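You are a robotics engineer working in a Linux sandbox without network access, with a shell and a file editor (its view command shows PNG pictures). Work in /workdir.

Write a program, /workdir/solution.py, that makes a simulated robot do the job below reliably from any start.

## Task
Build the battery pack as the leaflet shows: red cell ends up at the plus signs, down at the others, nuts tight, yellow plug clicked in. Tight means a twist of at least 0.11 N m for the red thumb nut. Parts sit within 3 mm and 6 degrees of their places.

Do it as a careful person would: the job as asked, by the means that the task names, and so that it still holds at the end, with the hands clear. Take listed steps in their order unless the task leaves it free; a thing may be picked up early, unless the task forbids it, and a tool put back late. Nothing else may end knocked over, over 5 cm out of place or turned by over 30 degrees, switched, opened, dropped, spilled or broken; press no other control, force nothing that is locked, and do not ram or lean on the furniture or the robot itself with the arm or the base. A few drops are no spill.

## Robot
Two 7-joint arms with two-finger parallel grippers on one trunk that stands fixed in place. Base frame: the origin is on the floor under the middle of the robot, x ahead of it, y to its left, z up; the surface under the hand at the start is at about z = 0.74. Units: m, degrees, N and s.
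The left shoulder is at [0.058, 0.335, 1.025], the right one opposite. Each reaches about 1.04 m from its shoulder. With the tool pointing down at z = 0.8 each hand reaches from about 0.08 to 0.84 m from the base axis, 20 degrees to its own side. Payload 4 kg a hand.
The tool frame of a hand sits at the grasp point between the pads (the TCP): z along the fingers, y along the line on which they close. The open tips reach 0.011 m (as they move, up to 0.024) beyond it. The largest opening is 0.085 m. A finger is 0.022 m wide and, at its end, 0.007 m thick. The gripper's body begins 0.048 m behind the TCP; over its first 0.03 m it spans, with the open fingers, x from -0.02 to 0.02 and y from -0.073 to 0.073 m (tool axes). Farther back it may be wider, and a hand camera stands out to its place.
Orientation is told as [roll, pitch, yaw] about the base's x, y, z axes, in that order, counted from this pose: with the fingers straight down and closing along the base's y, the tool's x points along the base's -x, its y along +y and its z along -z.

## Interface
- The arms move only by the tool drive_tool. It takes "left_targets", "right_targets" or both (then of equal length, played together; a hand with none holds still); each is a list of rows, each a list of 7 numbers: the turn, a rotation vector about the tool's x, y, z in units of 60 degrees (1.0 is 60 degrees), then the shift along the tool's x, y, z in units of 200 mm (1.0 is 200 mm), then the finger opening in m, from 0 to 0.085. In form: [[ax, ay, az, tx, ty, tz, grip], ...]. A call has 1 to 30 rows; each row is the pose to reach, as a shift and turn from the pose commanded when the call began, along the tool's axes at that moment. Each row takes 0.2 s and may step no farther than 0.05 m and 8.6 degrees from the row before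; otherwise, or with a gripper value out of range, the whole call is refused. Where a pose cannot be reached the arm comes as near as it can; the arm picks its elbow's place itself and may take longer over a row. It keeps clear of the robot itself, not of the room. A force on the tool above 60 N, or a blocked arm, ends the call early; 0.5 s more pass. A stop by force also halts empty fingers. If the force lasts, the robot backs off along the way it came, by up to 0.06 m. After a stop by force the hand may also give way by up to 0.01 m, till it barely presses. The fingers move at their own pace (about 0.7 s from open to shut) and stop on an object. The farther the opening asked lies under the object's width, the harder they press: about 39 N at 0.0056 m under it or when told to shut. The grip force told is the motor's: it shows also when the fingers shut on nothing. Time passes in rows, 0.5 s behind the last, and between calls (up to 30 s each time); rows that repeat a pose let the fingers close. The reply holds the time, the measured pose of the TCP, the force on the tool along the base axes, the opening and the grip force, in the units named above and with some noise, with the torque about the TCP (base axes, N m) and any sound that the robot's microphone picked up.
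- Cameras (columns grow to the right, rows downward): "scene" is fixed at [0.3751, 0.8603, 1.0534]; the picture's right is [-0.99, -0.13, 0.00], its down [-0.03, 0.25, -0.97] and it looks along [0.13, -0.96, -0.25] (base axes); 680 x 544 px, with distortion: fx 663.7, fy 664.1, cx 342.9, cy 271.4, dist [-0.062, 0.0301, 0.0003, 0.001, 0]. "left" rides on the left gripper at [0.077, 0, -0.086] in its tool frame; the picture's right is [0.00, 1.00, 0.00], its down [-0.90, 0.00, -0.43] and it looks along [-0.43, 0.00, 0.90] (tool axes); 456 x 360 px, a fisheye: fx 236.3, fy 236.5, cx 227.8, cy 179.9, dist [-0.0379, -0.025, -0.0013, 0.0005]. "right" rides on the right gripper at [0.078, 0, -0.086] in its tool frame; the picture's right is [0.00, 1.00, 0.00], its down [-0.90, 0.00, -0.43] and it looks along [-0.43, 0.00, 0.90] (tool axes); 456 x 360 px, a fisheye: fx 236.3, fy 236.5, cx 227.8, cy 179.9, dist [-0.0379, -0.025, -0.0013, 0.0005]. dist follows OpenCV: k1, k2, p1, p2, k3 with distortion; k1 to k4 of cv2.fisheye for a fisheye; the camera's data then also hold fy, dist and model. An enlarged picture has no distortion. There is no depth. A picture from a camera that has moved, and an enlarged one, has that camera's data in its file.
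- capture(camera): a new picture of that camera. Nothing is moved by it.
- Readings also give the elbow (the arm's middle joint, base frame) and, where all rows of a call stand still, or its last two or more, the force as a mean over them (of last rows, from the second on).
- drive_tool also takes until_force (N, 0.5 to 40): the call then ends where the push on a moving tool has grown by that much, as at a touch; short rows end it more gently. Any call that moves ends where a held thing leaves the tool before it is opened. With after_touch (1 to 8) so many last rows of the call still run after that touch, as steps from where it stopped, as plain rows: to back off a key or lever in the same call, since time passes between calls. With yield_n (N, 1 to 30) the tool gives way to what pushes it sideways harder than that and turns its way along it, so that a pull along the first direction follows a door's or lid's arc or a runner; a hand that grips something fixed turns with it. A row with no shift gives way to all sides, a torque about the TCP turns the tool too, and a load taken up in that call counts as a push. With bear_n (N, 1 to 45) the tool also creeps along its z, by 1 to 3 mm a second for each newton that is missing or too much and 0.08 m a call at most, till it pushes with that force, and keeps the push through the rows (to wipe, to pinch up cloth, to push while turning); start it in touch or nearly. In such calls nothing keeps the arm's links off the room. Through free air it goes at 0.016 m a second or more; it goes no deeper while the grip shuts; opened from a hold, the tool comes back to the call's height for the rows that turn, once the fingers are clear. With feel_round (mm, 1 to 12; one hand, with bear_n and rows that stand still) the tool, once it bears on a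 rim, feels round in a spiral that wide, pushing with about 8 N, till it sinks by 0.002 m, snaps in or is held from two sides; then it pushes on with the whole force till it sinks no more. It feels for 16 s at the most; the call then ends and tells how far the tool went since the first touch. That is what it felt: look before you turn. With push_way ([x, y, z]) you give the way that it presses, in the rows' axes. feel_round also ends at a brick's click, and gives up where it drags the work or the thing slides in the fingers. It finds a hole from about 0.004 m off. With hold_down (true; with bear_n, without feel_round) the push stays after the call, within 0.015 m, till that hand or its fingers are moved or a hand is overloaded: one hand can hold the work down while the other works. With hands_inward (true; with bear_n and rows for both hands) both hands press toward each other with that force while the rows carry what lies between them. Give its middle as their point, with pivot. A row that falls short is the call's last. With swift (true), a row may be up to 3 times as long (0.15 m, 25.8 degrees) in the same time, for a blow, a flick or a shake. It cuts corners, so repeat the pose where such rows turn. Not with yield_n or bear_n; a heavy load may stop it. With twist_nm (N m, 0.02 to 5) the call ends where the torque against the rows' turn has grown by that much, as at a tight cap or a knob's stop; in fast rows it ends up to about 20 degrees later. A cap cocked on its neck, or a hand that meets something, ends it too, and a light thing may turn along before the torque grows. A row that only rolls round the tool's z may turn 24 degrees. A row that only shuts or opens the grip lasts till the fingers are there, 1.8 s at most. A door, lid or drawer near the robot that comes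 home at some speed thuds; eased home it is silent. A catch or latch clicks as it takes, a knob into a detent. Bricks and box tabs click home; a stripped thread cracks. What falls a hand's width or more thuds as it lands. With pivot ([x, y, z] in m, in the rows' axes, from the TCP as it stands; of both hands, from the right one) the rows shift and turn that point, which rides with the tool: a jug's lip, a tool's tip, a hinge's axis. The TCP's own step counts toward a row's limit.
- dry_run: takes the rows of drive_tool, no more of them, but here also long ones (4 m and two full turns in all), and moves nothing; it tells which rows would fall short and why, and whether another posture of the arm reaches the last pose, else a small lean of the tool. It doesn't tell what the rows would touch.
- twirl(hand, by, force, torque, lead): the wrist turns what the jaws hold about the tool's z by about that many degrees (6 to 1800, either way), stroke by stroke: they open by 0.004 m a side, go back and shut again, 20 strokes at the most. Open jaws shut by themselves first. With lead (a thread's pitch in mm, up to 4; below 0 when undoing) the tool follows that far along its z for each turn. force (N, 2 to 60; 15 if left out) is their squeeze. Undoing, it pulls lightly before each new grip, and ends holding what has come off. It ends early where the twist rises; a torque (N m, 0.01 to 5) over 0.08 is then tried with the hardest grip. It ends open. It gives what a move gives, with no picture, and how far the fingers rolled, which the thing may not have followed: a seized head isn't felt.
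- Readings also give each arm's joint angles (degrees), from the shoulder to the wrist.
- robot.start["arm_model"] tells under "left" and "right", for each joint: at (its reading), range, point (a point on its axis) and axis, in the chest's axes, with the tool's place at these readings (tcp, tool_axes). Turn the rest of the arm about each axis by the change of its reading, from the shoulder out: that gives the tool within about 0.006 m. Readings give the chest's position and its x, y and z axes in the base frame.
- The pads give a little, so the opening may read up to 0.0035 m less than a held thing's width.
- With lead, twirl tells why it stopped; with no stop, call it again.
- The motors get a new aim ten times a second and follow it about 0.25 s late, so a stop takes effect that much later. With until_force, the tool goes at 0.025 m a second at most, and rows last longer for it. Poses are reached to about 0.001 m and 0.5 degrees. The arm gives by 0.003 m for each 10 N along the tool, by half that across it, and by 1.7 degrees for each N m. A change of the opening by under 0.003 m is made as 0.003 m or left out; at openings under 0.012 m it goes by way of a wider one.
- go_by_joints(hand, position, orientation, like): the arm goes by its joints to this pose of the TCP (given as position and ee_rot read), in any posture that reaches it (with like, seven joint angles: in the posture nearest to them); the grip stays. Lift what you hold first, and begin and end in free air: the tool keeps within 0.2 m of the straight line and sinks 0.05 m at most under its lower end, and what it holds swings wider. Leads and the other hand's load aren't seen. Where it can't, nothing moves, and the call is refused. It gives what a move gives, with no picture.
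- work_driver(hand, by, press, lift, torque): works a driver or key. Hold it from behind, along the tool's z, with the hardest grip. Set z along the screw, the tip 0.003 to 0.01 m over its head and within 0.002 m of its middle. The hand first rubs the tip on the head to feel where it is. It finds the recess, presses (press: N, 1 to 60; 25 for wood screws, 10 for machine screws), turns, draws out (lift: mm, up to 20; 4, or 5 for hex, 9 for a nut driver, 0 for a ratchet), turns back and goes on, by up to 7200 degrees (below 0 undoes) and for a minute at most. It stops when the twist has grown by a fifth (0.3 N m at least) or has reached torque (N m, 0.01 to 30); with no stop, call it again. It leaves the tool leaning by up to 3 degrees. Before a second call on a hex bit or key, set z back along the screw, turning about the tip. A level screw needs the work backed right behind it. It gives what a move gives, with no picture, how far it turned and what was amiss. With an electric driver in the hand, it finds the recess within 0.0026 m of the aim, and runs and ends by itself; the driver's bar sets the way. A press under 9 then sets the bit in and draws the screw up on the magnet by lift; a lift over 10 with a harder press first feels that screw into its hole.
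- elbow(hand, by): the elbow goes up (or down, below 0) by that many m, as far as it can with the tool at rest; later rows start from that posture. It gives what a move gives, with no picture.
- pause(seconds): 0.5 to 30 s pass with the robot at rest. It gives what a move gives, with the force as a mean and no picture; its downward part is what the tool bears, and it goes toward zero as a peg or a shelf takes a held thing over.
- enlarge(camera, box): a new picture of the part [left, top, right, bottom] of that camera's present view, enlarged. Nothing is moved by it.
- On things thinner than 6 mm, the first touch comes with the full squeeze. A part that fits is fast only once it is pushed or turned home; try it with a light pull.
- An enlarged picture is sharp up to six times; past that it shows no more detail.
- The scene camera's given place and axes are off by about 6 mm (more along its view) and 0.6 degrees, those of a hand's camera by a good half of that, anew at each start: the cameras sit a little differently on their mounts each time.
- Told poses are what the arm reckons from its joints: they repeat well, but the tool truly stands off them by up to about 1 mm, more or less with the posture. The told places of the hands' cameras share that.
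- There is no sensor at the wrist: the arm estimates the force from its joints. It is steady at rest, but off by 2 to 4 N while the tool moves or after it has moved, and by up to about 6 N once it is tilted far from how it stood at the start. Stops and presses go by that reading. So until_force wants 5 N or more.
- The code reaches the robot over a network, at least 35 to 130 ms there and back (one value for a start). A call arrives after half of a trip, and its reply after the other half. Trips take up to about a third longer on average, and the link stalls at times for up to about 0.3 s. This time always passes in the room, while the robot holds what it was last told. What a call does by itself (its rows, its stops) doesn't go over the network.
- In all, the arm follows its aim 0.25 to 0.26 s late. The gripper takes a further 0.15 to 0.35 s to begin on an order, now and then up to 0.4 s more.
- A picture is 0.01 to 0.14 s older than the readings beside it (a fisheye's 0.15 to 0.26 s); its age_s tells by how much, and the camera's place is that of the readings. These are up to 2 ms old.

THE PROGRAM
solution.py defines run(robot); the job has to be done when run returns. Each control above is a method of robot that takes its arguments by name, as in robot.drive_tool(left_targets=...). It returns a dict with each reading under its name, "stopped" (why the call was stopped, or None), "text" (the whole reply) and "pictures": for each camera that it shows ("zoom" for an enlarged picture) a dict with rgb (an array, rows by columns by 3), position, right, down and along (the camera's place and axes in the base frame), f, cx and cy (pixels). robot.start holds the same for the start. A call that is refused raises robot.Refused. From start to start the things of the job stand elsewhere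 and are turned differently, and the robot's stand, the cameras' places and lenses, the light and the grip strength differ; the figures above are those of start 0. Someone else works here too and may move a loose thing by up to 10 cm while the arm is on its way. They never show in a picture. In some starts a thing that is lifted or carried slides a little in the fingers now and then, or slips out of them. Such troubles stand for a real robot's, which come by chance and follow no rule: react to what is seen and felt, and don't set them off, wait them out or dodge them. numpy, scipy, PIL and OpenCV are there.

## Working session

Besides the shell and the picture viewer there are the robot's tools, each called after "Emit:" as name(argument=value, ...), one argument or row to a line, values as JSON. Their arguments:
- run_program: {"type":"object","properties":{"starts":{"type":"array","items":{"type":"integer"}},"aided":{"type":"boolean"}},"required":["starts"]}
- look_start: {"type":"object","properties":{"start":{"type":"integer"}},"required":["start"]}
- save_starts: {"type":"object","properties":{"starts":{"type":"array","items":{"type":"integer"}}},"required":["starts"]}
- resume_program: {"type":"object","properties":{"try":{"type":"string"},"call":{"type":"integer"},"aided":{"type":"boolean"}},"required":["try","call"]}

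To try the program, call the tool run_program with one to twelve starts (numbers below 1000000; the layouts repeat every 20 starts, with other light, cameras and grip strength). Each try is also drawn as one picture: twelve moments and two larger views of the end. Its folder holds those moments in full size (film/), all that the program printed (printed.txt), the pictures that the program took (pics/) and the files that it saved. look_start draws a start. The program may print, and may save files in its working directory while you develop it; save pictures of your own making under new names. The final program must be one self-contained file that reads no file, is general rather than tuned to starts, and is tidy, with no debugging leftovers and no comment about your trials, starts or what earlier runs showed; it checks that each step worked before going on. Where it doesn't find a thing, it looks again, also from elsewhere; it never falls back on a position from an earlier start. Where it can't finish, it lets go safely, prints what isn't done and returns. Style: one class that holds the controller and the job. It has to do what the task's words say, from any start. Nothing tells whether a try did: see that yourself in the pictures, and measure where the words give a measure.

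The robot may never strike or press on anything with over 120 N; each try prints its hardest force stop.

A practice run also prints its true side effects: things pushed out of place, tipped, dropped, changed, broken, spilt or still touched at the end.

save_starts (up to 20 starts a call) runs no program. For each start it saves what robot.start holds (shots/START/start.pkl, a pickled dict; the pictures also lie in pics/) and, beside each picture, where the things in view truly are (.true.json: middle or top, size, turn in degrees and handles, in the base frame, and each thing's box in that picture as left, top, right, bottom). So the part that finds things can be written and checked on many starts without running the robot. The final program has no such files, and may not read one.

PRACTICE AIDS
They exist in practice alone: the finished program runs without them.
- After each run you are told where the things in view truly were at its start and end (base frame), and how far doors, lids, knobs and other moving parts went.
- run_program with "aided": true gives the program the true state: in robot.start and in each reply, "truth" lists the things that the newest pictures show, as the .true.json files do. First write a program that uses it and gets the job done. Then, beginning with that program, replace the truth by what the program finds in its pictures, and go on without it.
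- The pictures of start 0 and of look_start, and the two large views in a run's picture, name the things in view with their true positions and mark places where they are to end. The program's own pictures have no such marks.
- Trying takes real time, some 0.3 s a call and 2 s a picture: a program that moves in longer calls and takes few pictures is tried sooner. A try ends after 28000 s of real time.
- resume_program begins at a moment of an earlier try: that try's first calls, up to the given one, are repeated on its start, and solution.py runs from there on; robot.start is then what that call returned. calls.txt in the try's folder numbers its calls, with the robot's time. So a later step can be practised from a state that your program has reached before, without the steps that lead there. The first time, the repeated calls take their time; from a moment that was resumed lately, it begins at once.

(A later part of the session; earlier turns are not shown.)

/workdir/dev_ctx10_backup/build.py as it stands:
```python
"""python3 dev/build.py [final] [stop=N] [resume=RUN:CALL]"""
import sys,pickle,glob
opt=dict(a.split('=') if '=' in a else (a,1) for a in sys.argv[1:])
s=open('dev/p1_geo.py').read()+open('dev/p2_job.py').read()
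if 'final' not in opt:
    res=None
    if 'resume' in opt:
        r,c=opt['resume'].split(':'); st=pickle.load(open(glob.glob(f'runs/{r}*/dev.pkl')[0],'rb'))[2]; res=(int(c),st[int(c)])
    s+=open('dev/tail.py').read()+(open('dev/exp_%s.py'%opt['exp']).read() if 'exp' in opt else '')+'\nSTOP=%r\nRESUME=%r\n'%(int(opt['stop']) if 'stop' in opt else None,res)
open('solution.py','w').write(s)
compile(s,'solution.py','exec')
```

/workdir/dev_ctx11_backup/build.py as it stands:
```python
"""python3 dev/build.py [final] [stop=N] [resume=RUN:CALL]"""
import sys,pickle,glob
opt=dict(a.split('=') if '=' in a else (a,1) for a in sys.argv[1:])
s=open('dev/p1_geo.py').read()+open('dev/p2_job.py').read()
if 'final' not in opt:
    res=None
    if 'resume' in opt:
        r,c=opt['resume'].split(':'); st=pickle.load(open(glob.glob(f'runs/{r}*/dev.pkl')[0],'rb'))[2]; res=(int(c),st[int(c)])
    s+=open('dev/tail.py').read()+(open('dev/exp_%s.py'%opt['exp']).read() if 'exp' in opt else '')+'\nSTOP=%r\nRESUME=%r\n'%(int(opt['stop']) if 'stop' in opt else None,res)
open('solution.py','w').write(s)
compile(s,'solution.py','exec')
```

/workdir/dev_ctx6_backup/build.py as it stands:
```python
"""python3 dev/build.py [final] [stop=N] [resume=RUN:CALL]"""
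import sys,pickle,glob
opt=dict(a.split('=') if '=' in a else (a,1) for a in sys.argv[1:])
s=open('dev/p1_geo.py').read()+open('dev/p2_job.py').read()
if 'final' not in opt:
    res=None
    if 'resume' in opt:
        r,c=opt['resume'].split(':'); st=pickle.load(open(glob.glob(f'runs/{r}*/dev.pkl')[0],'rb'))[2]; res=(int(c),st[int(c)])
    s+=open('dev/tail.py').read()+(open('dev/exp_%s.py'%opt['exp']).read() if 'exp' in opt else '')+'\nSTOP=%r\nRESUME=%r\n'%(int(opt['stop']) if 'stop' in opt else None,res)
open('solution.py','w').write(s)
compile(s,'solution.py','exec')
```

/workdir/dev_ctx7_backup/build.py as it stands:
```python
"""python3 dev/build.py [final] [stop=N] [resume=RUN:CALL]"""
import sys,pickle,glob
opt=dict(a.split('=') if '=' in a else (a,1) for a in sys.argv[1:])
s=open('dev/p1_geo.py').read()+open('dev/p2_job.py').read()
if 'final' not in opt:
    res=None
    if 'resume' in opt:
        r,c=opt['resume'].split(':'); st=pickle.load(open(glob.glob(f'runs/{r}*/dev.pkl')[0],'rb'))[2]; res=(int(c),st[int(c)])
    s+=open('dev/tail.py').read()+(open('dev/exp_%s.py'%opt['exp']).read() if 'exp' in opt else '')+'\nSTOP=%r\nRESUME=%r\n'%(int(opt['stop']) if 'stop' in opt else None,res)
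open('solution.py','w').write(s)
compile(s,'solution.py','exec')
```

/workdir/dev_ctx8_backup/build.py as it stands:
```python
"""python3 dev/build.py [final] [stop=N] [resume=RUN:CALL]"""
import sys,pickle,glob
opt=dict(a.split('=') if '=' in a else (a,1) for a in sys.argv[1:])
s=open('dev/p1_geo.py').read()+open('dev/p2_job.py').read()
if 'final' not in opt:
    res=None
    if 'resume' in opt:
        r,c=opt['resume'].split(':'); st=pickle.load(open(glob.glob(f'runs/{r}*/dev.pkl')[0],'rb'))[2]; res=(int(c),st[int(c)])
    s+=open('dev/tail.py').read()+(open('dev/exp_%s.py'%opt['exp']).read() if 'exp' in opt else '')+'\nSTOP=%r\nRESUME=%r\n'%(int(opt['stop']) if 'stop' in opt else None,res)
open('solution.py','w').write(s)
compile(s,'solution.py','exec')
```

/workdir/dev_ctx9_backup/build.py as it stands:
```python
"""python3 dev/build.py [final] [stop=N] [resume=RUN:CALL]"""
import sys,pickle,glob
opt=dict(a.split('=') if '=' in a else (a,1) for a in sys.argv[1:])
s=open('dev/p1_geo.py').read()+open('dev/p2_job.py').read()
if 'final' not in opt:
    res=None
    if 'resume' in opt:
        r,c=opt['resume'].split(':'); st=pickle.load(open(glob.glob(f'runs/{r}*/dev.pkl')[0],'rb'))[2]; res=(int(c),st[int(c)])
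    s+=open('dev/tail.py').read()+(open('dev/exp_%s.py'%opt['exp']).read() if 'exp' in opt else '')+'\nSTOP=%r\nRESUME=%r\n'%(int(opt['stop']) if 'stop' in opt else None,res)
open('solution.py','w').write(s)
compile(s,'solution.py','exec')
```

```bash
cd /workdir && ls && ls runs | tail -5 && wc dev/p1_geo.py dev/p2_job.py && grep -n "def " dev/p2_job.py
```

```text
dev
dev_ctx10_backup
dev_ctx11_backup
dev_ctx2_backup
dev_ctx4_backup
dev_ctx5_backup
dev_ctx6_backup
dev_ctx7_backup
dev_ctx8_backup
dev_ctx9_backup
pics
runs
shots
solution.py
start0
037_start1531
037_start1532
037_start1537
037_start1542
037_start1546
  723  5275 37486 dev/p1_geo.py
 1008  6316 55420 dev/p2_job.py
 1731 11591 92906 total
6:    def __init__(self, robot):
24:    def call(self, control, **arguments):
31:    def tool(self, hand):
35:    def height(self, frame):
38:    def drive(self, hand, path, pressing=False, **options):
68:    def move(self, hand, target, step=25, rest=0, **options):
71:    def bear(self, hand, force, rows=15, **options):
76:    def lift(self, hand, millimetres, rest=0):
84:    def settle(self, hand, target):
92:    def route(self, hand, target, level):
97:        def aloft(tool):
104:        def withdrawn(tool):
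127:    def travel(self, hand, target):
129:        def free(tool):
141:    def park(self, hand):
146:    def unwind(self):
157:    def make_room_for(self, hand):
160:    def set_fingers(self, hand, opening):
164:    def take_hold(self, kind, choice):
175:    def check_hold(self, hand):
182:    def let_go(self, hand):
186:    def held_part(self, hand):
191:    def fixtures(self):
194:    def strain(self, hand, tool, opening, obstacles):
205:    def best_grasp(self, hand, options, part, obstacles, later=None):
221:    def placing(self, hand, kind, seat, grasp, width):
230:    def vantage(self, hand, point, twist, height, slant=STEEP):
246:    def view(self, hand, picture):
253:    def capture(self, hand):
256:    def zoom(self, hand, points, margin=10):
267:    def close_ups(self, hand, kind, part):
273:    def plan_view(self, view, height, hidden_by=()):
288:    def bench_view(self, view, height, hidden_by=None):
294:    def spot(self, view, kind):
317:    def clutter(self, view, kind=None, part=None):
329:    def fit_loose(self, views, kind, guess, doubts=(0,), level=False):
338:    def fit_fallen(self, views, kind, guess):
344:        def credit(result):
381:    def measure_held(self, hand):
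397:    def balance_colours(self, hand):
405:    def find_holder(self):
416:    def study_front(self):
437:    def contacts(self, view, leeway):
462:    def calibrate(self, hand):
464:        def errors(change):
489:    def locate(self, hand, features):
507:    def search(self, kind):
525:    def examine(self, hand, kind, guess):
530:        def look(slant):
561:    def pick(self, found, choice):
578:    def close_on(self, kind, part, choice):
591:    def fetch(self, hand, kind, later=None, stance=np.eye(4)):
593:        def direct(part, obstacles):
610:    def relay(self, found, direct):
612:        def awry(hand, grasp, width):
617:        def later(spot, obstacles):
636:    def offering(self, hand, kind, grasp):
643:    def second_grasp(self, kind, first):
645:        def later(grasp, width):
654:    def free_spot(self, hand, kind, hold, later=None, part=None):
681:    def put_down(self, hand, spot):
689:    def set_aside(self, hand):
696:    def fetch_upright(self, kind, seat):
698:        def later(grasp, width):
715:    def hand_over(self, meeting, taking):
742:    def fitter(self, kind, seat):
748:    def line_up(self, hand, kind, seat):
777:    def shortfall(self, hand, goal):
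782:    def enter(self, hand, goal):
804:    def push_home(self, hand, goal):
815:    def twist_borne(self, hand, width):
828:    def tighten(self, hand):
834:        def centre(higher):
858:    def find_at_seat(self, views, kind, seat):
871:    def look_over_seat(self, hand, kind, seat):
880:    def retake(self, hand, kind, seat):
907:    def install(self, kind, seat):
935:    def recover(self, giving_up=False):
950:    def attempt(self, action, *arguments):
959:    def complete(self, kind, seat):
972:    def prepare(self):
983:    def steps(self):
994:    def build(self):
1007:def run(robot):
```

```bash
cd /workdir && awk '/def twist_borne/,/def fit_plug|def plug/' dev/p2_job.py | head -150; grep -n "TIGHT" dev/*.py
```

```text
    def twist_borne(self, hand, width):
        """Turns a nut on a little with the hardest grip, and gives the twist that it then bears.

        The torque reading drifts as the arm moves, so it is compared with that after opening on the spot.
        """
        self.set_fingers(hand, 0)
        try:
            self.drive(hand, [self.aim[hand] @ placed(yaw=angle) for angle in (2, 4, 6, 8)], pressing=True)
            loaded = self.readings[hand + "_torque"][2]
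        finally:
            self.set_fingers(hand, width + PLAY)
        return loaded - self.readings[hand + "_torque"][2]

    def tighten(self, hand):
        """Screws the held nut down in short goes, till it is measured to be tight.

        The hand creeps as it turns, so it is set back round the nut before each go. Once the thread
        has caught it grips a little higher, which keeps the fingertips well clear of the cover.
        """
        def centre(higher):
            middle = nut[:3, 3] + (next(grasps(GRIPS["nut"]))[0][2, 3] + higher * MM) * Z
            upright = tool_axes(twist_and_swing(self.tool(hand), 0)[0])
            centred = within_reach(hand, pose(middle, upright), FULL_REACH, nut[:3, 3])
            distance, angle = gap(self.tool(hand), centred)
            if distance > 1.5 or angle > 2:
                self.set_fingers(hand, width + PLAY)
                self.settle(hand, centred)

        nut, width = self.held_part(hand), self.held[hand].width
        self.held[hand] = None
        centre(0)
        for _ in range(12):
            reply = self.call("twirl", hand=hand, by=450, lead=THREAD_PITCH, torque=TIGHTENING_TORQUE)
            self.aim[hand], stopped = self.tool(hand), reply["stopped"] or ""
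            self.set_fingers(hand, width + PLAY)
            if "nothing" in stopped:
                break
            if stopped and max(self.twist_borne(hand, width) for _ in range(3)) > TIGHT:
                return
            nut = raised(nut, -min(THREAD_PITCH * reply["fingers rolled"] / 360, self.height(nut) - NUT_SEAT))
            centre(1.5)
        raise RuntimeError("the nut doesn't get tight")

    def find_at_seat(self, views, kind, seat):
        """The pose of a part in or over its seat, and whether it sits right; None if no such part shows.

        Sideways there is more leeway, because the holder can shift a little in its nest.
        """
        spec, goal = PARTS[kind], self.holder @ seat
        starts = (raised(goal, above) for above in np.arange(0, spec.stroke + spec.thread + 3, 4))
        part, quality = best_fit(views, spec.shows, starts, (1, 1, 3, 1.5, 1.5, 2), reaches=(16, 8, 4, 3))
        if quality < (GOOD_FIT if kind in ("frame", "nut") else FAIR_FIT) or part[2, 3] < goal[2, 3] - 4 * MM:
            return None, False
        points = np.vstack([points for points, _, facing in spec.shows if facing is None or goal[2, :3] @ facing > 0])
        return part, np.all(np.abs(apply(part, points) - apply(goal, points)) < MM * np.array([5, 5, 3.2]))

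    def look_over_seat(self, hand, kind, seat):
        """Like find_at_seat, with views from above and from the front."""
        views, above = [], apply(self.holder, [seat[0, 3], 0, max(seat[2, 3], 60 * MM)])
        self.make_room_for(hand)
        for twist, slant in ((90, STEEP), (0, 0.4)):
            self.travel(hand, self.vantage(hand, above, twist * SIDES[hand], 180, slant))
            views += self.close_ups(hand, kind, self.holder @ seat)
        return self.find_at_seat(views, kind, seat)

    def retake(self, hand, kind, seat):
        """Grips a part that was left at its seat, if there is one. Gives its goal if it is past the rim.

        Otherwise it is lifted off, or threaded anew if it hangs cocked on the studs. A part that has
        been pushed in is never pulled out, lest the pack come along.
        """
        spec, (part, _) = PARTS[kind], self.look_over_seat(hand, kind, seat)
        if part is None:
            return None
        goal = raised(self.holder @ seat, spec.thread)
        rise = self.height(part) - self.height(goal)
        standing = pose(part[:3, 3], goal[:3, :3])
        grip, stance = (TAKING_GRIPS[kind], inverse(pose(axes=seat[:3, :3]))) if kind in TAKING_GRIPS else (
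            GRIPS[kind][0], np.eye(4))
        choice = self.best_grasp(hand, grasps([grip], stance), standing, self.fixtures())
        if choice is None:
            raise RuntimeError(f"the {kind} can't be gripped where it is")
        self.opening[hand] = choice.width + PLAY
        self.travel(hand, within_reach(hand, raised(standing @ choice.grasp, 45), FULL_REACH))
        self.close_on(kind, standing, choice)
        if self.entered and spec.long and rise > spec.dip / 2:
            return self.enter(hand, goal)
        if self.entered or rise < spec.dip + spec.lag:
            return raised(standing, -max(rise, 0))
        self.lift(hand, spec.stroke + 10)
        return None

    def install(self, kind, seat):
        """Brings a part to its seat, fastens it and looks whether it sits right."""
        hand, goal = self.fitter(kind, seat), None
        if self.over_seat and not self.held[hand]:
            goal = self.retake(hand, kind, seat)
        if goal is None:
            self.over_seat = self.entered = False
            self.unwind()
            if not self.located:
                own_features = {"plug": SOCKET_SHAPE, "nut": [STUD_SHAPE[int(seat[0, 3] > 0)]]}
                self.locate(hand, own_features.get(kind, STUD_SHAPE))
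            if not self.held[hand] and kind in TAKING_GRIPS:
                self.fetch_upright(kind, seat)
            elif not self.held[hand] and kind == "nut":
                self.fetch(hand, kind)
            elif not self.held[hand]:
                self.fetch(hand, kind, lambda grasp, width: self.placing(hand, kind, seat, grasp, width)[0])
            goal = self.enter(hand, self.line_up(hand, kind, seat))
        self.push_home(hand, goal)
        if kind == "nut":
            self.tighten(hand)
        else:
            self.let_go(hand)
        self.lift(hand, 45, rest=3)
        views = self.close_ups(hand, kind, self.holder @ seat)
        if not (self.find_at_seat(views, kind, seat)[1] or self.look_over_seat(hand, kind, seat)[1]):
            raise RuntimeError(f"the {kind} isn't seen in its seat")

    def recover(self, giving_up=False):
        """After a mishap: a hold that has had its chances is given up, so that the part is taken anew."""
        if all(self.held.values()):
            self.let_go("left")
        for hand, held in self.held.items():
            if held and self.entered:
                self.let_go(hand)
        self.unwind()
        for hand, held in self.held.items():
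            if held:
                held.chances -= 1
                if held.chances < 0 or giving_up:
                    self.over_seat = False
                    self.set_aside(hand)

    def attempt(self, action, *arguments):
        """Runs an action and tells whether it worked."""
        try:
            action(*arguments)
        except (RuntimeError, self.robot.Refused) as trouble:
            print(f"Trouble: {trouble}.")
            return False
        return True

    def complete(self, kind, seat):
        self.over_seat, self.entered, self.bumps, self.misses = False, False, [], []
        for variation in VARIATIONS:
            self.variation = variation
            if self.attempt(self.install, kind, seat):
                self.fitted.append((kind, seat))
dev/p1_geo.py:140:TIGHTENING_TORQUE, TIGHT = 0.18, 0.125
dev/p2_job.py:847:            reply = self.call("twirl", hand=hand, by=450, lead=THREAD_PITCH, torque=TIGHTENING_TORQUE)
dev/p2_job.py:852:            if stopped and max(self.twist_borne(hand, width) for _ in range(3)) > TIGHT:
```

```bash
cd /workdir && cp -r dev dev_ctx12_backup && python3 dev/build.py final && wc solution.py && awk 'length>120' solution.py | head; python3 -m pyflakes solution.py 2>&1 | head; sed -n 1,420p solution.py
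```

```text
 1731 11591 92906 solution.py
python3.13: No module named pyflakes
"""Builds the six-cell battery pack that the leaflet shows.

Both hand cameras are calibrated on the holder's contacts. Parts are found by colour in a plan
view of the bench, measured by fitting their outlines to enlarged pictures, and measured again in
the hand just before they are set. Cells and plug lie flat: the left hand picks them up and passes
them to the right hand, which takes them by the end that is to be on top.

Poses are 4 x 4 matrices in metres. Shapes are given in millimetres. A part's x runs along it, its
y is the way it is gripped and its z points up while it lies on the bench. The holder's x runs
towards the socket and its y towards the leaflet, with the origin on the bench under the middle of
the row of pockets.
"""
from contextlib import suppress
from functools import lru_cache, partial
from itertools import chain, product
from operator import itemgetter
from types import SimpleNamespace

import cv2
import numpy as np
from scipy.optimize import least_squares, minimize
from scipy.spatial.transform import Rotation

MM = 0.001
X, Y, Z = np.eye(3)


def turn(degrees):
    return Rotation.from_rotvec(np.array(degrees, float), degrees=True).as_matrix()


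def rotation_of(axes):
    return Rotation.from_matrix(axes).as_rotvec(degrees=True)


def pose(position=(0, 0, 0), axes=None):
    result = np.eye(4)
    result[:3, 3] = position
    if axes is not None:
        result[:3, :3] = axes
    return result


def placed(x=0, y=0, z=0, yaw=0):
    return pose(MM * np.array([x, y, z]), turn(yaw * Z))


def raised(frame, millimetres):
    return placed(z=millimetres) @ frame


def inverse(frame):
    return pose(-frame[:3, :3].T @ frame[:3, 3], frame[:3, :3].T)


def apply(frame, points):
    return np.asarray(points, float) @ frame[:3, :3].T + frame[:3, 3]


def heading(frame):
    return np.degrees(np.arctan2(frame[1, 0], frame[0, 0]))


def gap(first, second):
    """Distance in millimetres and angle in degrees between two poses."""
    change = inverse(first) @ second
    return np.linalg.norm(change[:3, 3]) / MM, np.linalg.norm(rotation_of(change[:3, :3]))


def between(first, second, share):
    change = inverse(first) @ second
    return first @ pose(share * change[:3, 3], turn(share * rotation_of(change[:3, :3])))


def ring(x, z, radius, count=72):
    angle = np.linspace(0, 2 * np.pi, count, endpoint=False)
    return MM * np.c_[x + radius * np.cos(angle), radius * np.sin(angle), np.full(count, z)]


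def hoops(*sections):
    """Circles round the x axis, each given as (x, radius)."""
    return np.vstack([ring(0, x, radius)[:, ::-1] for x, radius in sections])


def slab(start, end, half_width, heights, corner):
    """Rectangles with rounded corners, one at each height."""
    centres = product((start + corner, end - corner), (corner - half_width, half_width - corner), heights)
    return np.vstack([ring(x, z, corner, 24) + y * MM * Y for x, y, z in centres])


def rounded(points, radius):
    """Small balls round the points."""
    directions = np.array([way for way in product((-2, -1, 0, 1, 2), repeat=3) if 2 in np.abs(way)])
    return (points[:, None] + radius * MM * directions / np.linalg.norm(directions, axis=1)[:, None]).reshape(-1, 3)


def block(xs, ys, zs, spacing=1000):
    """A grid of points that fills a box."""
    ticks = [np.linspace(a, b, 1 + int(np.ceil(abs(b - a) / spacing))) for a, b in (xs, ys, zs)]
    return MM * np.array(list(product(*ticks)))


# The robot.
SIDES = {"left": 1, "right": -1}
OTHER = {"left": "right", "right": "left"}
DOWN = np.diag([-1.0, 1.0, -1.0])
SHOULDER = np.array([0.058, 0.335, 1.025])
UPPER_ARM, FOREARM, WRIST = 0.421, 0.314, 0.309
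EASY_REACH, FULL_REACH, LEAST_REACH = 0.705, 0.73, 0.27
MIDDLE_ROLL = 165
WIDEST, PLAY = 85, 10
PARKING, PARKED_TWIST, PARKED_JOINTS = np.array([0.38, 0.43, 1.0]), 120, [-35, 12, -25, 108, 5, 66, 68]
# Millimetres by which the arm gives for each newton that it pushes down.
GIVE = 0.5
FINGER_ROW, IMAGE_RADIUS = 222, 212

# The holder and the leaflet.
BENCH_HEIGHT = 0.74
POCKETS = 26 * (np.arange(6) - 2.5)
CONTACT_HEIGHT, CONTACT_RADIUS, RIM_HEIGHT = 10, 5.1, 22
STUDS, STUD_TOP, THREAD_PITCH = (-92, 92), 82.5, 0.8
FRAME_SEAT, LINK_SEAT, COVER_SEAT, THREAD_START, NUT_SEAT = 44, 53, 58, 76.8, 72
SOCKET, SOCKET_TOP = 116, 22
# Parts are carried along a lane in front of the holder, at the lowest of these levels that is free.
LANE, LEVELS = -80, (38, 65, 95, 128)
LOOSE_THINGS = block((-360, 360), (-160, -30), (28, 28), 10)
HOLDER_SCORE, LEAFLET_SCORE = 1.0, 0.2
HOLDER_POINTS = np.vstack([block((-146, 162), (-38, 38), (6, 6), 5), block((-104, 128), (-21, 21), (12, 12), 5),
                           block((-80, 123), (-16, 16), (RIM_HEIGHT, RIM_HEIGHT), 5)]
                          + [block((x - 2.5, x + 2.5), (-2.5, 2.5), (20, STUD_TOP), 6) for x in STUDS])
# The heights of the leaflet's two large drawings, and the space round it to keep out of.
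DRAWING_HEIGHTS = {"side view": 61, "top view": 44}
LEAFLET_POINTS = np.vstack([block((-222, 222), (-12, -12), (0, 275), 12)]
                           + [block((x, x), (0, 240), (0, 275), 14) for x in (-222, 222)])
LEAFLET_POINTS[:, 1] += 0.505 * LEAFLET_POINTS[:, 2]
WALL_POINTS = block((-640, 640), (310, 310), (0, 500), 20)
# A part that leans less than this many degrees counts as the right way up.
SLIGHT_TILT = 22
# The twist in N m that a nut is given, and the least that it has to bear afterwards.
TIGHTENING_TORQUE, TIGHT = 0.18, 0.125
# One number for each attempt at a part: how far to one side the cameras look for it from.
VARIATIONS = (0, 1, -1, 2, -2, 0.5, -0.5, 1.5, -1.5, 0)
# A spiral of places round a seat's middle at which a part is tried.
DIPS = [0.35 * np.sqrt(k) * np.array([np.cos(2.4 * k), np.sin(2.4 * k)]) for k in range(12)]

# Hue and its tolerance in degrees, and the least saturation.
HUES = {"red": (2, 11, 0.18), "orange": (20, 7, 0.18), "copper": (24, 14, 0.18), "wood": (31, 5, 0.18),
        "yellow": (43, 7, 0.18), "green": (125, 45, 0.15), "blue": (222, 30, 0.18)}
BENCH_BRIGHTNESS = 110
# The shares of an outline that make a fit fair, good and beyond doubt.
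FAIR_FIT, GOOD_FIT, SURE_FIT = 0.5, 0.68, 0.8
QUALITY = itemgetter(1)
# The slack of a fit that keeps a part's height and lean.
LEVEL_SLACK = (6, 6, 0.001, 0.001, 0.001, 6)
# How far a camera stands to one side of its aim, for each unit of its height.
STEEP, ASLANT, BROADSIDE = 0.15, 0.48, 0.62
# Shifts and turns from a guess at which a fit is begun.
NUDGES = ((0, 0, 0), (0, 0, 4), (0, 0, -4), (0, 4, 0), (0, -4, 0), (5, 0, 0), (-5, 0, 0))
LENGTHWISE_SHIFTS = [6.5 * k for k in range(-13, 14) if k]

# A shape is a list of convex pieces: (points, what its edge looks like, the way it faces if it is flat).
STUD_SHAPE = [(np.vstack([ring(x, 70.5, 2.5), ring(x, 81, 2.5), ring(x, STUD_TOP, 1.4)]), "bright", None)
              for x in STUDS]
SOCKET_SHAPE = [(slab(SOCKET - 6.85, SOCKET + 6.85, 10.85, (10, SOCKET_TOP), 0.1), "yellow", None)]


def part_kind(**facts):
    """What is known of a kind of part.

    side is the hand that looks for it first. colour, area (square mm), seen_at (height) and middle
    (along x) tell how it shows in a plan view, and doubts which turns that leaves open. lies_at is the
    height of its origin, give or take rise. It counts as seen where the share least_fit of its outline
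    fits; telling it from other things takes proof more. lane is where it is carried.

    stroke is how far it is lowered after it comes level with the pack, dip what is left of that when
    it is past the rim of its seat, and lag how far friction may hold it back there. pushes are the
    forces tried where it sticks, and thread is how far it is then screwed down. shows is what can
    still be seen of its shape once it is in its seat.

    rolls are the turns about x that leave it the same, and stances the other ways in which it can
    come to rest. face is a patch that looks plain only while it is the right way up. pinches give
    the middle, closing line and width of the places by which it can be taken however it lies.
    """
    usual = {"middle": 0, "doubts": (0,), "lies_at": 0, "rise": 1, "least_fit": FAIR_FIT, "proof": 0,
             "long": False, "lane": LANE, "lag": 1.4, "pushes": (15, 22), "thread": 0, "shows": facts["shape"],
             "rolls": (0,), "face": None}
    return SimpleNamespace(**{**usual, **facts}, centre=MM * np.mean(facts["extent"], axis=1))


CELL_ENDS = [(hoops((21.7, 4.95)), "bare", X), (hoops((-21.1, 9.45)), "bare", -X)]
LINK_TOP = [(slab(-23.55, 23.55, 10.55, (6, 7), 10.5), "copper", None),
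            (slab(-14, 14, 5.7, (7, 14.9), 0.8), "copper", None)]
PLUG_TOP = [(rounded(block((1.6, 18.4), (-8.4, 8.4), (-4.4, 4.4)), 1.6), "yellow", None),
            (rounded(ring(20.65, 0, 4.85, 24), 1.55), "red", None)]
NUT_HOLE = (ring(0, 13, 2.7), "dark", Z)
STUD_HOLES = [(ring(x, 14, 2.9), "any", Z) for x in STUDS]
FRAME_TOP = STUD_HOLES + [(ring(x, 14, 12), "any", Z) for x in POCKETS] + [(slab(-101, 101, 18, [14], 4), "any", Z)]
BAR = {"side": "right", "seen_at": 12, "lane": -105, "long": True, "extent": ((-101, 101), (-18, 18), (0, 14)),
       "pinches": [((x, 0, 7), way, width) for x in (0, -30, 30, -60, 60) for way, width in ((Y, 36), (Z, 14))]}
PARTS = {
    "cell": part_kind(
        side="left", colour="green", area=(330, 1400), seen_at=19, middle=-5, doubts=(0, 180), lies_at=17, rise=4,
        least_fit=0.4, stroke=12, dip=8, extent=((-22, 22), (-11.5, 11.5), (-11.5, 11.5)), shows=CELL_ENDS,
        shape=[(hoops((-21, 10.55), (-20.35, 11.2), (11, 11.2)), "green", None),
               (hoops((11, 11.2), (20.35, 11.2), (21, 10.55)), "red", None)] + CELL_ENDS,
        rolls=range(0, 360, 15), stances=(90 * Y, -90 * Y, 40 * Y, -40 * Y),
        pinches=[((0, 0, 0), turn(roll * X) @ Y, 22.8) for roll in range(0, 180, 30)] + [((0, 0, 0), X, 43)]),
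    "frame": part_kind(
        **BAR, least_fit=0.64, proof=0.13, stroke=STUD_TOP - FRAME_SEAT, dip=22.4,
        shape=FRAME_TOP + [(points - 14 * MM * Z, look, -Z) for points, look, _ in FRAME_TOP]
        + [(block((-100, 100), (18 * side, 18 * side), (0, 14)), "any", side * Y) for side in (-1, 1)],
        shows=FRAME_TOP, rolls=(0, 180), stances=(30 * X, 60 * X)),
    "link": part_kind(
        side="right", colour="orange", area=(400, 1600), seen_at=8, stroke=6, dip=1.2,
        extent=((-23.5, 23.5), (-10.5, 10.5), (0, 15)), shows=LINK_TOP,
        shape=LINK_TOP + [(np.vstack([ring(x, 0, 8.5), ring(x, 1.7, 10.5), ring(x, 7, 10.5)]), "copper", None)
                          for x in (-13, 13)],
        stances=(90 * X, 118 * X, 180 * X), pinches=[((0, 0, 5), X, 47), ((0, 0, 5), Y, 21)]),
    "cover": part_kind(
        **BAR, colour="blue", area=(3500, 13000), stroke=STUD_TOP - COVER_SEAT, dip=8.4,
        shape=[(slab(-101, 101, 18, (11, 14), 4), "blue", None), (block((-81, 81), (-18, 18), (0.5, 11)), "blue", None),
               (slab(-55, 55, 10, [14], 0.1), "bare", Z)] + STUD_HOLES + [(ring(x, 0, 8), "any", -Z) for x in STUDS]
        + [(np.vstack([ring(x, 0, 8), ring(x, 11, 8)]), "blue", None) for x in STUDS],
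        stances=(30 * X, 60 * X, 120 * X, 150 * X, 180 * X)),
    "nut": part_kind(
        side="left", colour="red", area=(100, 520), seen_at=8, stroke=STUD_TOP - THREAD_START, dip=1, pushes=(10, 12),
        thread=THREAD_START - NUT_SEAT, extent=((-8, 8), (-8, 8), (0, 13)),
        shows=[NUT_HOLE, (ring(0, 13, 8.06), "any", Z)],
        shape=[(np.vstack([ring(0, 3, 8), ring(0, 13, 8)]), "red", None), NUT_HOLE,
               (np.vstack([ring(0, 0, 5.2), ring(0, 3, 5.2)]), "red", None)],
        stances=(90 * X,), face=np.vstack([ring(0, 13, radius) for radius in (3.8, 4.4, 5, 5.6, 6.2)]),
        pinches=[((0, 0, 8), turn(yaw * Z) @ Y, 16) for yaw in range(0, 180, 30)] + [((0, 0, 6.5), Z, 13)]),
    "plug": part_kind(
        side="left", colour="yellow", area=(280, 1200), seen_at=6, middle=5, doubts=range(0, 360, 45), lies_at=6,
        rise=2, stroke=12, dip=6.8, lag=2.5, pushes=(25, 35, 45, 45), extent=((-12, 27), (-10, 10), (-6, 6)),
        shape=PLUG_TOP + [(np.vstack([block((-11.2, 0), (-8, 8), (-4, 4)),
                                      block((-12, -12), (-7.2, 7.2), (-3.2, 3.2))]), "yellow", None)],
        shows=PLUG_TOP, rolls=(0, 180), stances=(90 * X, -90 * Y),
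        pinches=[((10, 0, 0), Y, 20), ((10, 0, 0), Z, 12), ((6.5, 0, 0), X, 36)]),
}
CLUTTER_HEIGHTS = {"green": 24, "red": 13, "orange": 14, "blue": 14, "yellow": 12, "wood": 10}


def grip_from_above(width, height, floor, slides=(0,), yaws=(0, 180), leans=(0, 8, 16, 24, 32)):
    """The part's width, the heights of the pads' middle and of the lowest fingertip, and the choice
    of places along the part, of turns about the upright and of leans about the closing line."""
    return SimpleNamespace(width=width, height=height, floor=floor, slides=slides, yaws=yaws,
                           leans=sorted({side * lean for lean in leans for side in (-1, 1)}))


# The first grip of each part serves for assembly, the others only for moving it to a better spot.
BAR_GRIPS = [grip_from_above(36, 9, 4, (0, -25, 25)), grip_from_above(36, 11, 7, (0, -25, 25, -50, 50, -75, 75))]
GRIPS = {
    "cell": [grip_from_above(22.8, 0, -5.5, (-14.5,), (0,), (0, 8, 16))],
    "frame": BAR_GRIPS,
    "link": [grip_from_above(11.5, 11, 7.5, (0, -5, 5)), grip_from_above(28, 11, 7.5, yaws=(90, 270))],
    "cover": BAR_GRIPS,
    "nut": [grip_from_above(16, 8, 3.5, yaws=range(0, 360, 30), leans=(0,)),
            grip_from_above(16, 8, 2, yaws=range(0, 360, 30), leans=(8, 16, 24)),
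            grip_from_above(16, 10, 7, yaws=range(0, 360, 30), leans=(0,))],
    "plug": [grip_from_above(16, 0, -4, (-14.5,), (0,), (0, 8, 16)), grip_from_above(20, 0, -4, (10,)),
             grip_from_above(20, 3, 0.5, (10, 16, 22), leans=(0,)), grip_from_above(20, 3, 0, (10,), leans=(8, 16))],
}
# How the right hand takes the parts that the left hand passes to it, as if they stood upright.
UPRIGHT = pose(axes=turn(-90 * Y))
TAKING_GRIPS = {"cell": grip_from_above(22.8, 12, 3.5, yaws=(0,), leans=(0, 5, 10, 15, 20, 25)),
                "plug": grip_from_above(20, 13, 5, (0, -2), (0,), (0, 5, 10, 15))}
REVERSED = placed(yaw=180)
# How a hand takes over a long part that the other has picked up on edge or upside down.
TURNING_GRIP = grip_from_above(36, 9, 4, (0, -25, 25, -50, 50), leans=(0, 20, 40))
# The leans at which a fallen part is taken, and whether by the very ends of the pads.
PINCH_LEANS = ((0, False), (25, False), (-25, False), (40, False), (40, True), (55, False), (55, True))

# Where each hand looks for loose parts, in the holder's frame.
SURVEY_SPOTS = {"left": ((-290, -30), (-60, -10), (-450, 40)), "right": ((270, 20), (40, -10), (430, 60))}
# Where a part may be put down: in front of the holder and beside it.
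FREE_SPOTS = [(x, y) for x, y in product(range(-330, 331, 30), range(25, -136, -20)) if y < -60 or abs(x) > 200]
# Twist, place along and across the holder, camera height and lean of the views that calibrate a camera.
CALIBRATION_VIEWS = ((90, 0, 0, 300, 0), (90, -45, 0, 195, 0), (90, 45, 0, 195, 0), (90, 0, 0, 205, 20),
                     (180, 40, 0, 205, 0), (180, -40, 0, 205, 0), (180, 0, 0, 205, 20),
                     (270, 0, -35, 205, 0), (270, 0, 35, 205, 0))

# The plan view of the bench: its millimetres per pixel and its points in the holder's frame.
PLAN_STEP = 1.5
PLAN = MM * np.stack(np.meshgrid(np.arange(-620, 620, PLAN_STEP), np.arange(-300, 360, PLAN_STEP), 0), -1)[:, :, 0]
# Parts are looked for between the neighbouring benches and short of the wall.
WORK_AREA = (np.abs(PLAN[..., 0]) < 497 * MM) & (PLAN[..., 1] < 285 * MM)


def fingertip(opening):
    """How many millimetres the fingertips reach beyond the TCP."""
    return 24 - 13 * (max(opening - 15, 0) / 70) ** 2.1


def hand_boxes(opening):
    """Boxes in the tool's frame that hold the fingers from tip to knuckle, the gripper, the wrist and the camera."""
    half, tip = opening / 2, fingertip(opening)
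    sided = [(11, half, half + 8, tip - 13, tip), (12, half, half + 16, tip - 40, tip - 13),
             (20, 5, half + 33, -78, tip - 40), (12, 40, 63 + half / 4, -78, -45)]
    boxes = [((-x, x), span, (top, bottom)) for x, a, b, top, bottom in sided for span in ((-b, -a), (a, b))]
    return boxes + [((-20, 20), (-45, 45), (-78, -48)), ((-44, 44), (-44, 44), (-310, -78)),
                    ((55, 100), (-20, 20), (-110, -66))]


@lru_cache
def hand_corners(opening):
    return np.vstack([block(*box) for box in hand_boxes(opening)])


def distances(points, frame, extent):
    """Distances in millimetres from points to a box; negative inside it."""
    low, high = np.array(extent).T
    local = apply(inverse(frame), points) / MM
    beyond = np.maximum(low - local, local - high)
    return np.linalg.norm(np.maximum(beyond, 0), axis=1) + np.minimum(beyond.max(1), 0)


def clearance(points, tool, opening):
    """Millimetres between the hand and the nearest of the points, as far as they are close."""
    near = points[distances(points, tool, ((-44, 100), (-90, 90), (-310, 24))) < 10]
    return min(distances(near, tool, box).min(initial=10) for box in hand_boxes(opening))


def beside(points, kind, part):
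    """Level distances in millimetres from points to the ground that a part covers."""
    level = pose(part[:3, 3], turn(heading(part) * Z))
    corners = apply(inverse(level) @ part, block(*PARTS[kind].extent)) / MM
    return distances(points, level, np.c_[corners.min(0) - 999 * Z, corners.max(0) + 999 * Z])


def lowest(kind, part):
    spec = PARTS[kind]
    solid = block(*spec.extent) if spec.long else np.vstack([piece[0] for piece in spec.shape])
    return apply(part, solid)[:, 2].min()


def tilt(kind, part):
    """By how many degrees a part is off the right way up."""
    rolls = np.radians(PARTS[kind].rolls)
    return np.degrees(np.arccos(np.clip(np.max(part[2, 2] * np.cos(rolls) - part[2, 1] * np.sin(rolls)), -1, 1)))


def levelled(kind, part):
    """A part's pose with its best side up, and without the slight tilts that fingers straighten out."""
    part = max((part @ turned_about(np.eye(4), PARTS[kind].centre, roll * X) for roll in PARTS[kind].rolls),
               key=lambda part: part[2, 2])
    if tilt(kind, part) > SLIGHT_TILT:
        return part
    pitch = np.degrees(np.arcsin(-part[2, 0]))
    return pose(part[:3, 3], turn(heading(part) * Z) @ turn(pitch * (abs(pitch) > 7) * Y))


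def at_rest(kind, part, floor):
    """The pose into which a part would settle from a pose, on a level floor at a height."""
    def leaned(lean):
        return turned_about(part, apply(part, PARTS[kind].centre), np.r_[lean, 0])

    lean = minimize(lambda lean: -lowest(kind, leaned(lean)) / MM, (0, 0), method="Nelder-Mead",
                    options={"initial_simplex": [(0, 0), (3, 0), (0, 3)], "xatol": 0.1, "fatol": 0.01}).x
    return raised(leaned(lean), (floor - lowest(kind, leaned(lean))) / MM)


def tool_axes(twist, lean=0):
    """Tool axes from a lean about the closing line, which lifts the camera, and then a turn about the upright."""
    return turn(twist * Z) @ turn(lean * Y) @ DOWN


def grasps(grips, stance=np.eye(4)):
    """Tool poses in a part's frame, with widths and costs, for grips that are meant for it in a stance."""
    for grip in grips:
        for slide, yaw, lean in product(grip.slides, grip.yaws, grip.leans):
            axes, cos, sin = tool_axes(yaw, lean), np.cos(np.radians(lean)), abs(np.sin(np.radians(lean)))
            back = fingertip(grip.width) + (grip.floor - grip.height + 11 * sin) / cos
            grasp = pose(MM * (slide * X + grip.height * Z - back * axes[:, 2]), axes)
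            yield stance @ grasp, grip.width, 0.6 * abs(lean) + 0.1 * abs(slide)


def pinches(kind, part):
    """Like grasps, for a part however it lies.

    A leaning hand takes it with the corners of the pads, or with their very ends, which leaves more
    room under the fingers once they lean the other way. The closing line stays level unless the part
    slopes by more than the fingers straighten out.
    """
    floor = lowest(kind, part)
    for (middle, way, width), side in product(PARTS[kind].pinches, (1, -1)):
        centre, across = apply(part, MM * np.array(middle)), side * part[:3, :3] @ way
        twist, slope = np.degrees([np.arctan2(-across[0], across[1]), np.arctan2(across[2], np.hypot(*across[:2]))])
        roll = slope - np.clip(slope, -20, 20)
        room = (centre[2] - floor) / MM - 1.5 - (width / 2 + 13) * abs(np.sin(np.radians(roll)))
        depths = {min(room, depth) for depth in (9, 6, 3.5)} if abs(slope) < 47 and room > 2 else ()
        for depth, (lean, by_ends) in product(depths, PINCH_LEANS):
            axes = turn(twist * Z) @ turn(roll * X) @ tool_axes(0, lean)
            cos, sin = np.cos(np.radians(lean)), abs(np.sin(np.radians(lean)))
            from_end = 1.5 if by_ends else depth / (sin + cos)
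            from_side = min((depth - from_end * cos) / sin, 11) if lean else 11
            pad = MM * np.array([np.sign(lean) * (from_side - 11), 0, fingertip(width) - from_end])
            cost = 0.4 * abs(lean) + 2 * abs(roll) + 4 * (10 - depth) + 2 * by_ends + 0.05 * abs(middle[0])
            yield inverse(part) @ pose(centre - axes @ pad, axes), width, cost


def righted(kind, grasp, width):
    """The cost and the pose over the bench of a part that is put down as upright as a grasp allows.

    The closing line runs along y. A part that can't come upright yet is laid on its side, and is
    never stood on an end from which it would topple.
    """
    options, topples = [], PARTS[kind].long or kind == "link"
    for lean in range(-32, 57, 1 if PARTS[kind].long else 4):
        part = pose(axes=tool_axes(0, lean) @ grasp[:3, :3].T)
        part = raised(part, -lowest(kind, part) / MM)
        fall = max(-apply(part @ grasp, hand_corners(width))[:, 2].min() / MM, 0)
        angle = tilt(kind, part)
        rests_at = 90 * round(angle / 90)
        cost = 2 * rests_at + 2 * abs(angle - rests_at) + 3 * fall + 500 * topples * abs(part[2, 0])
        options.append((cost, raised(part, fall)))
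    return min(options, key=lambda option: option[0])


def needs_both_hands(kind, grasp):
```

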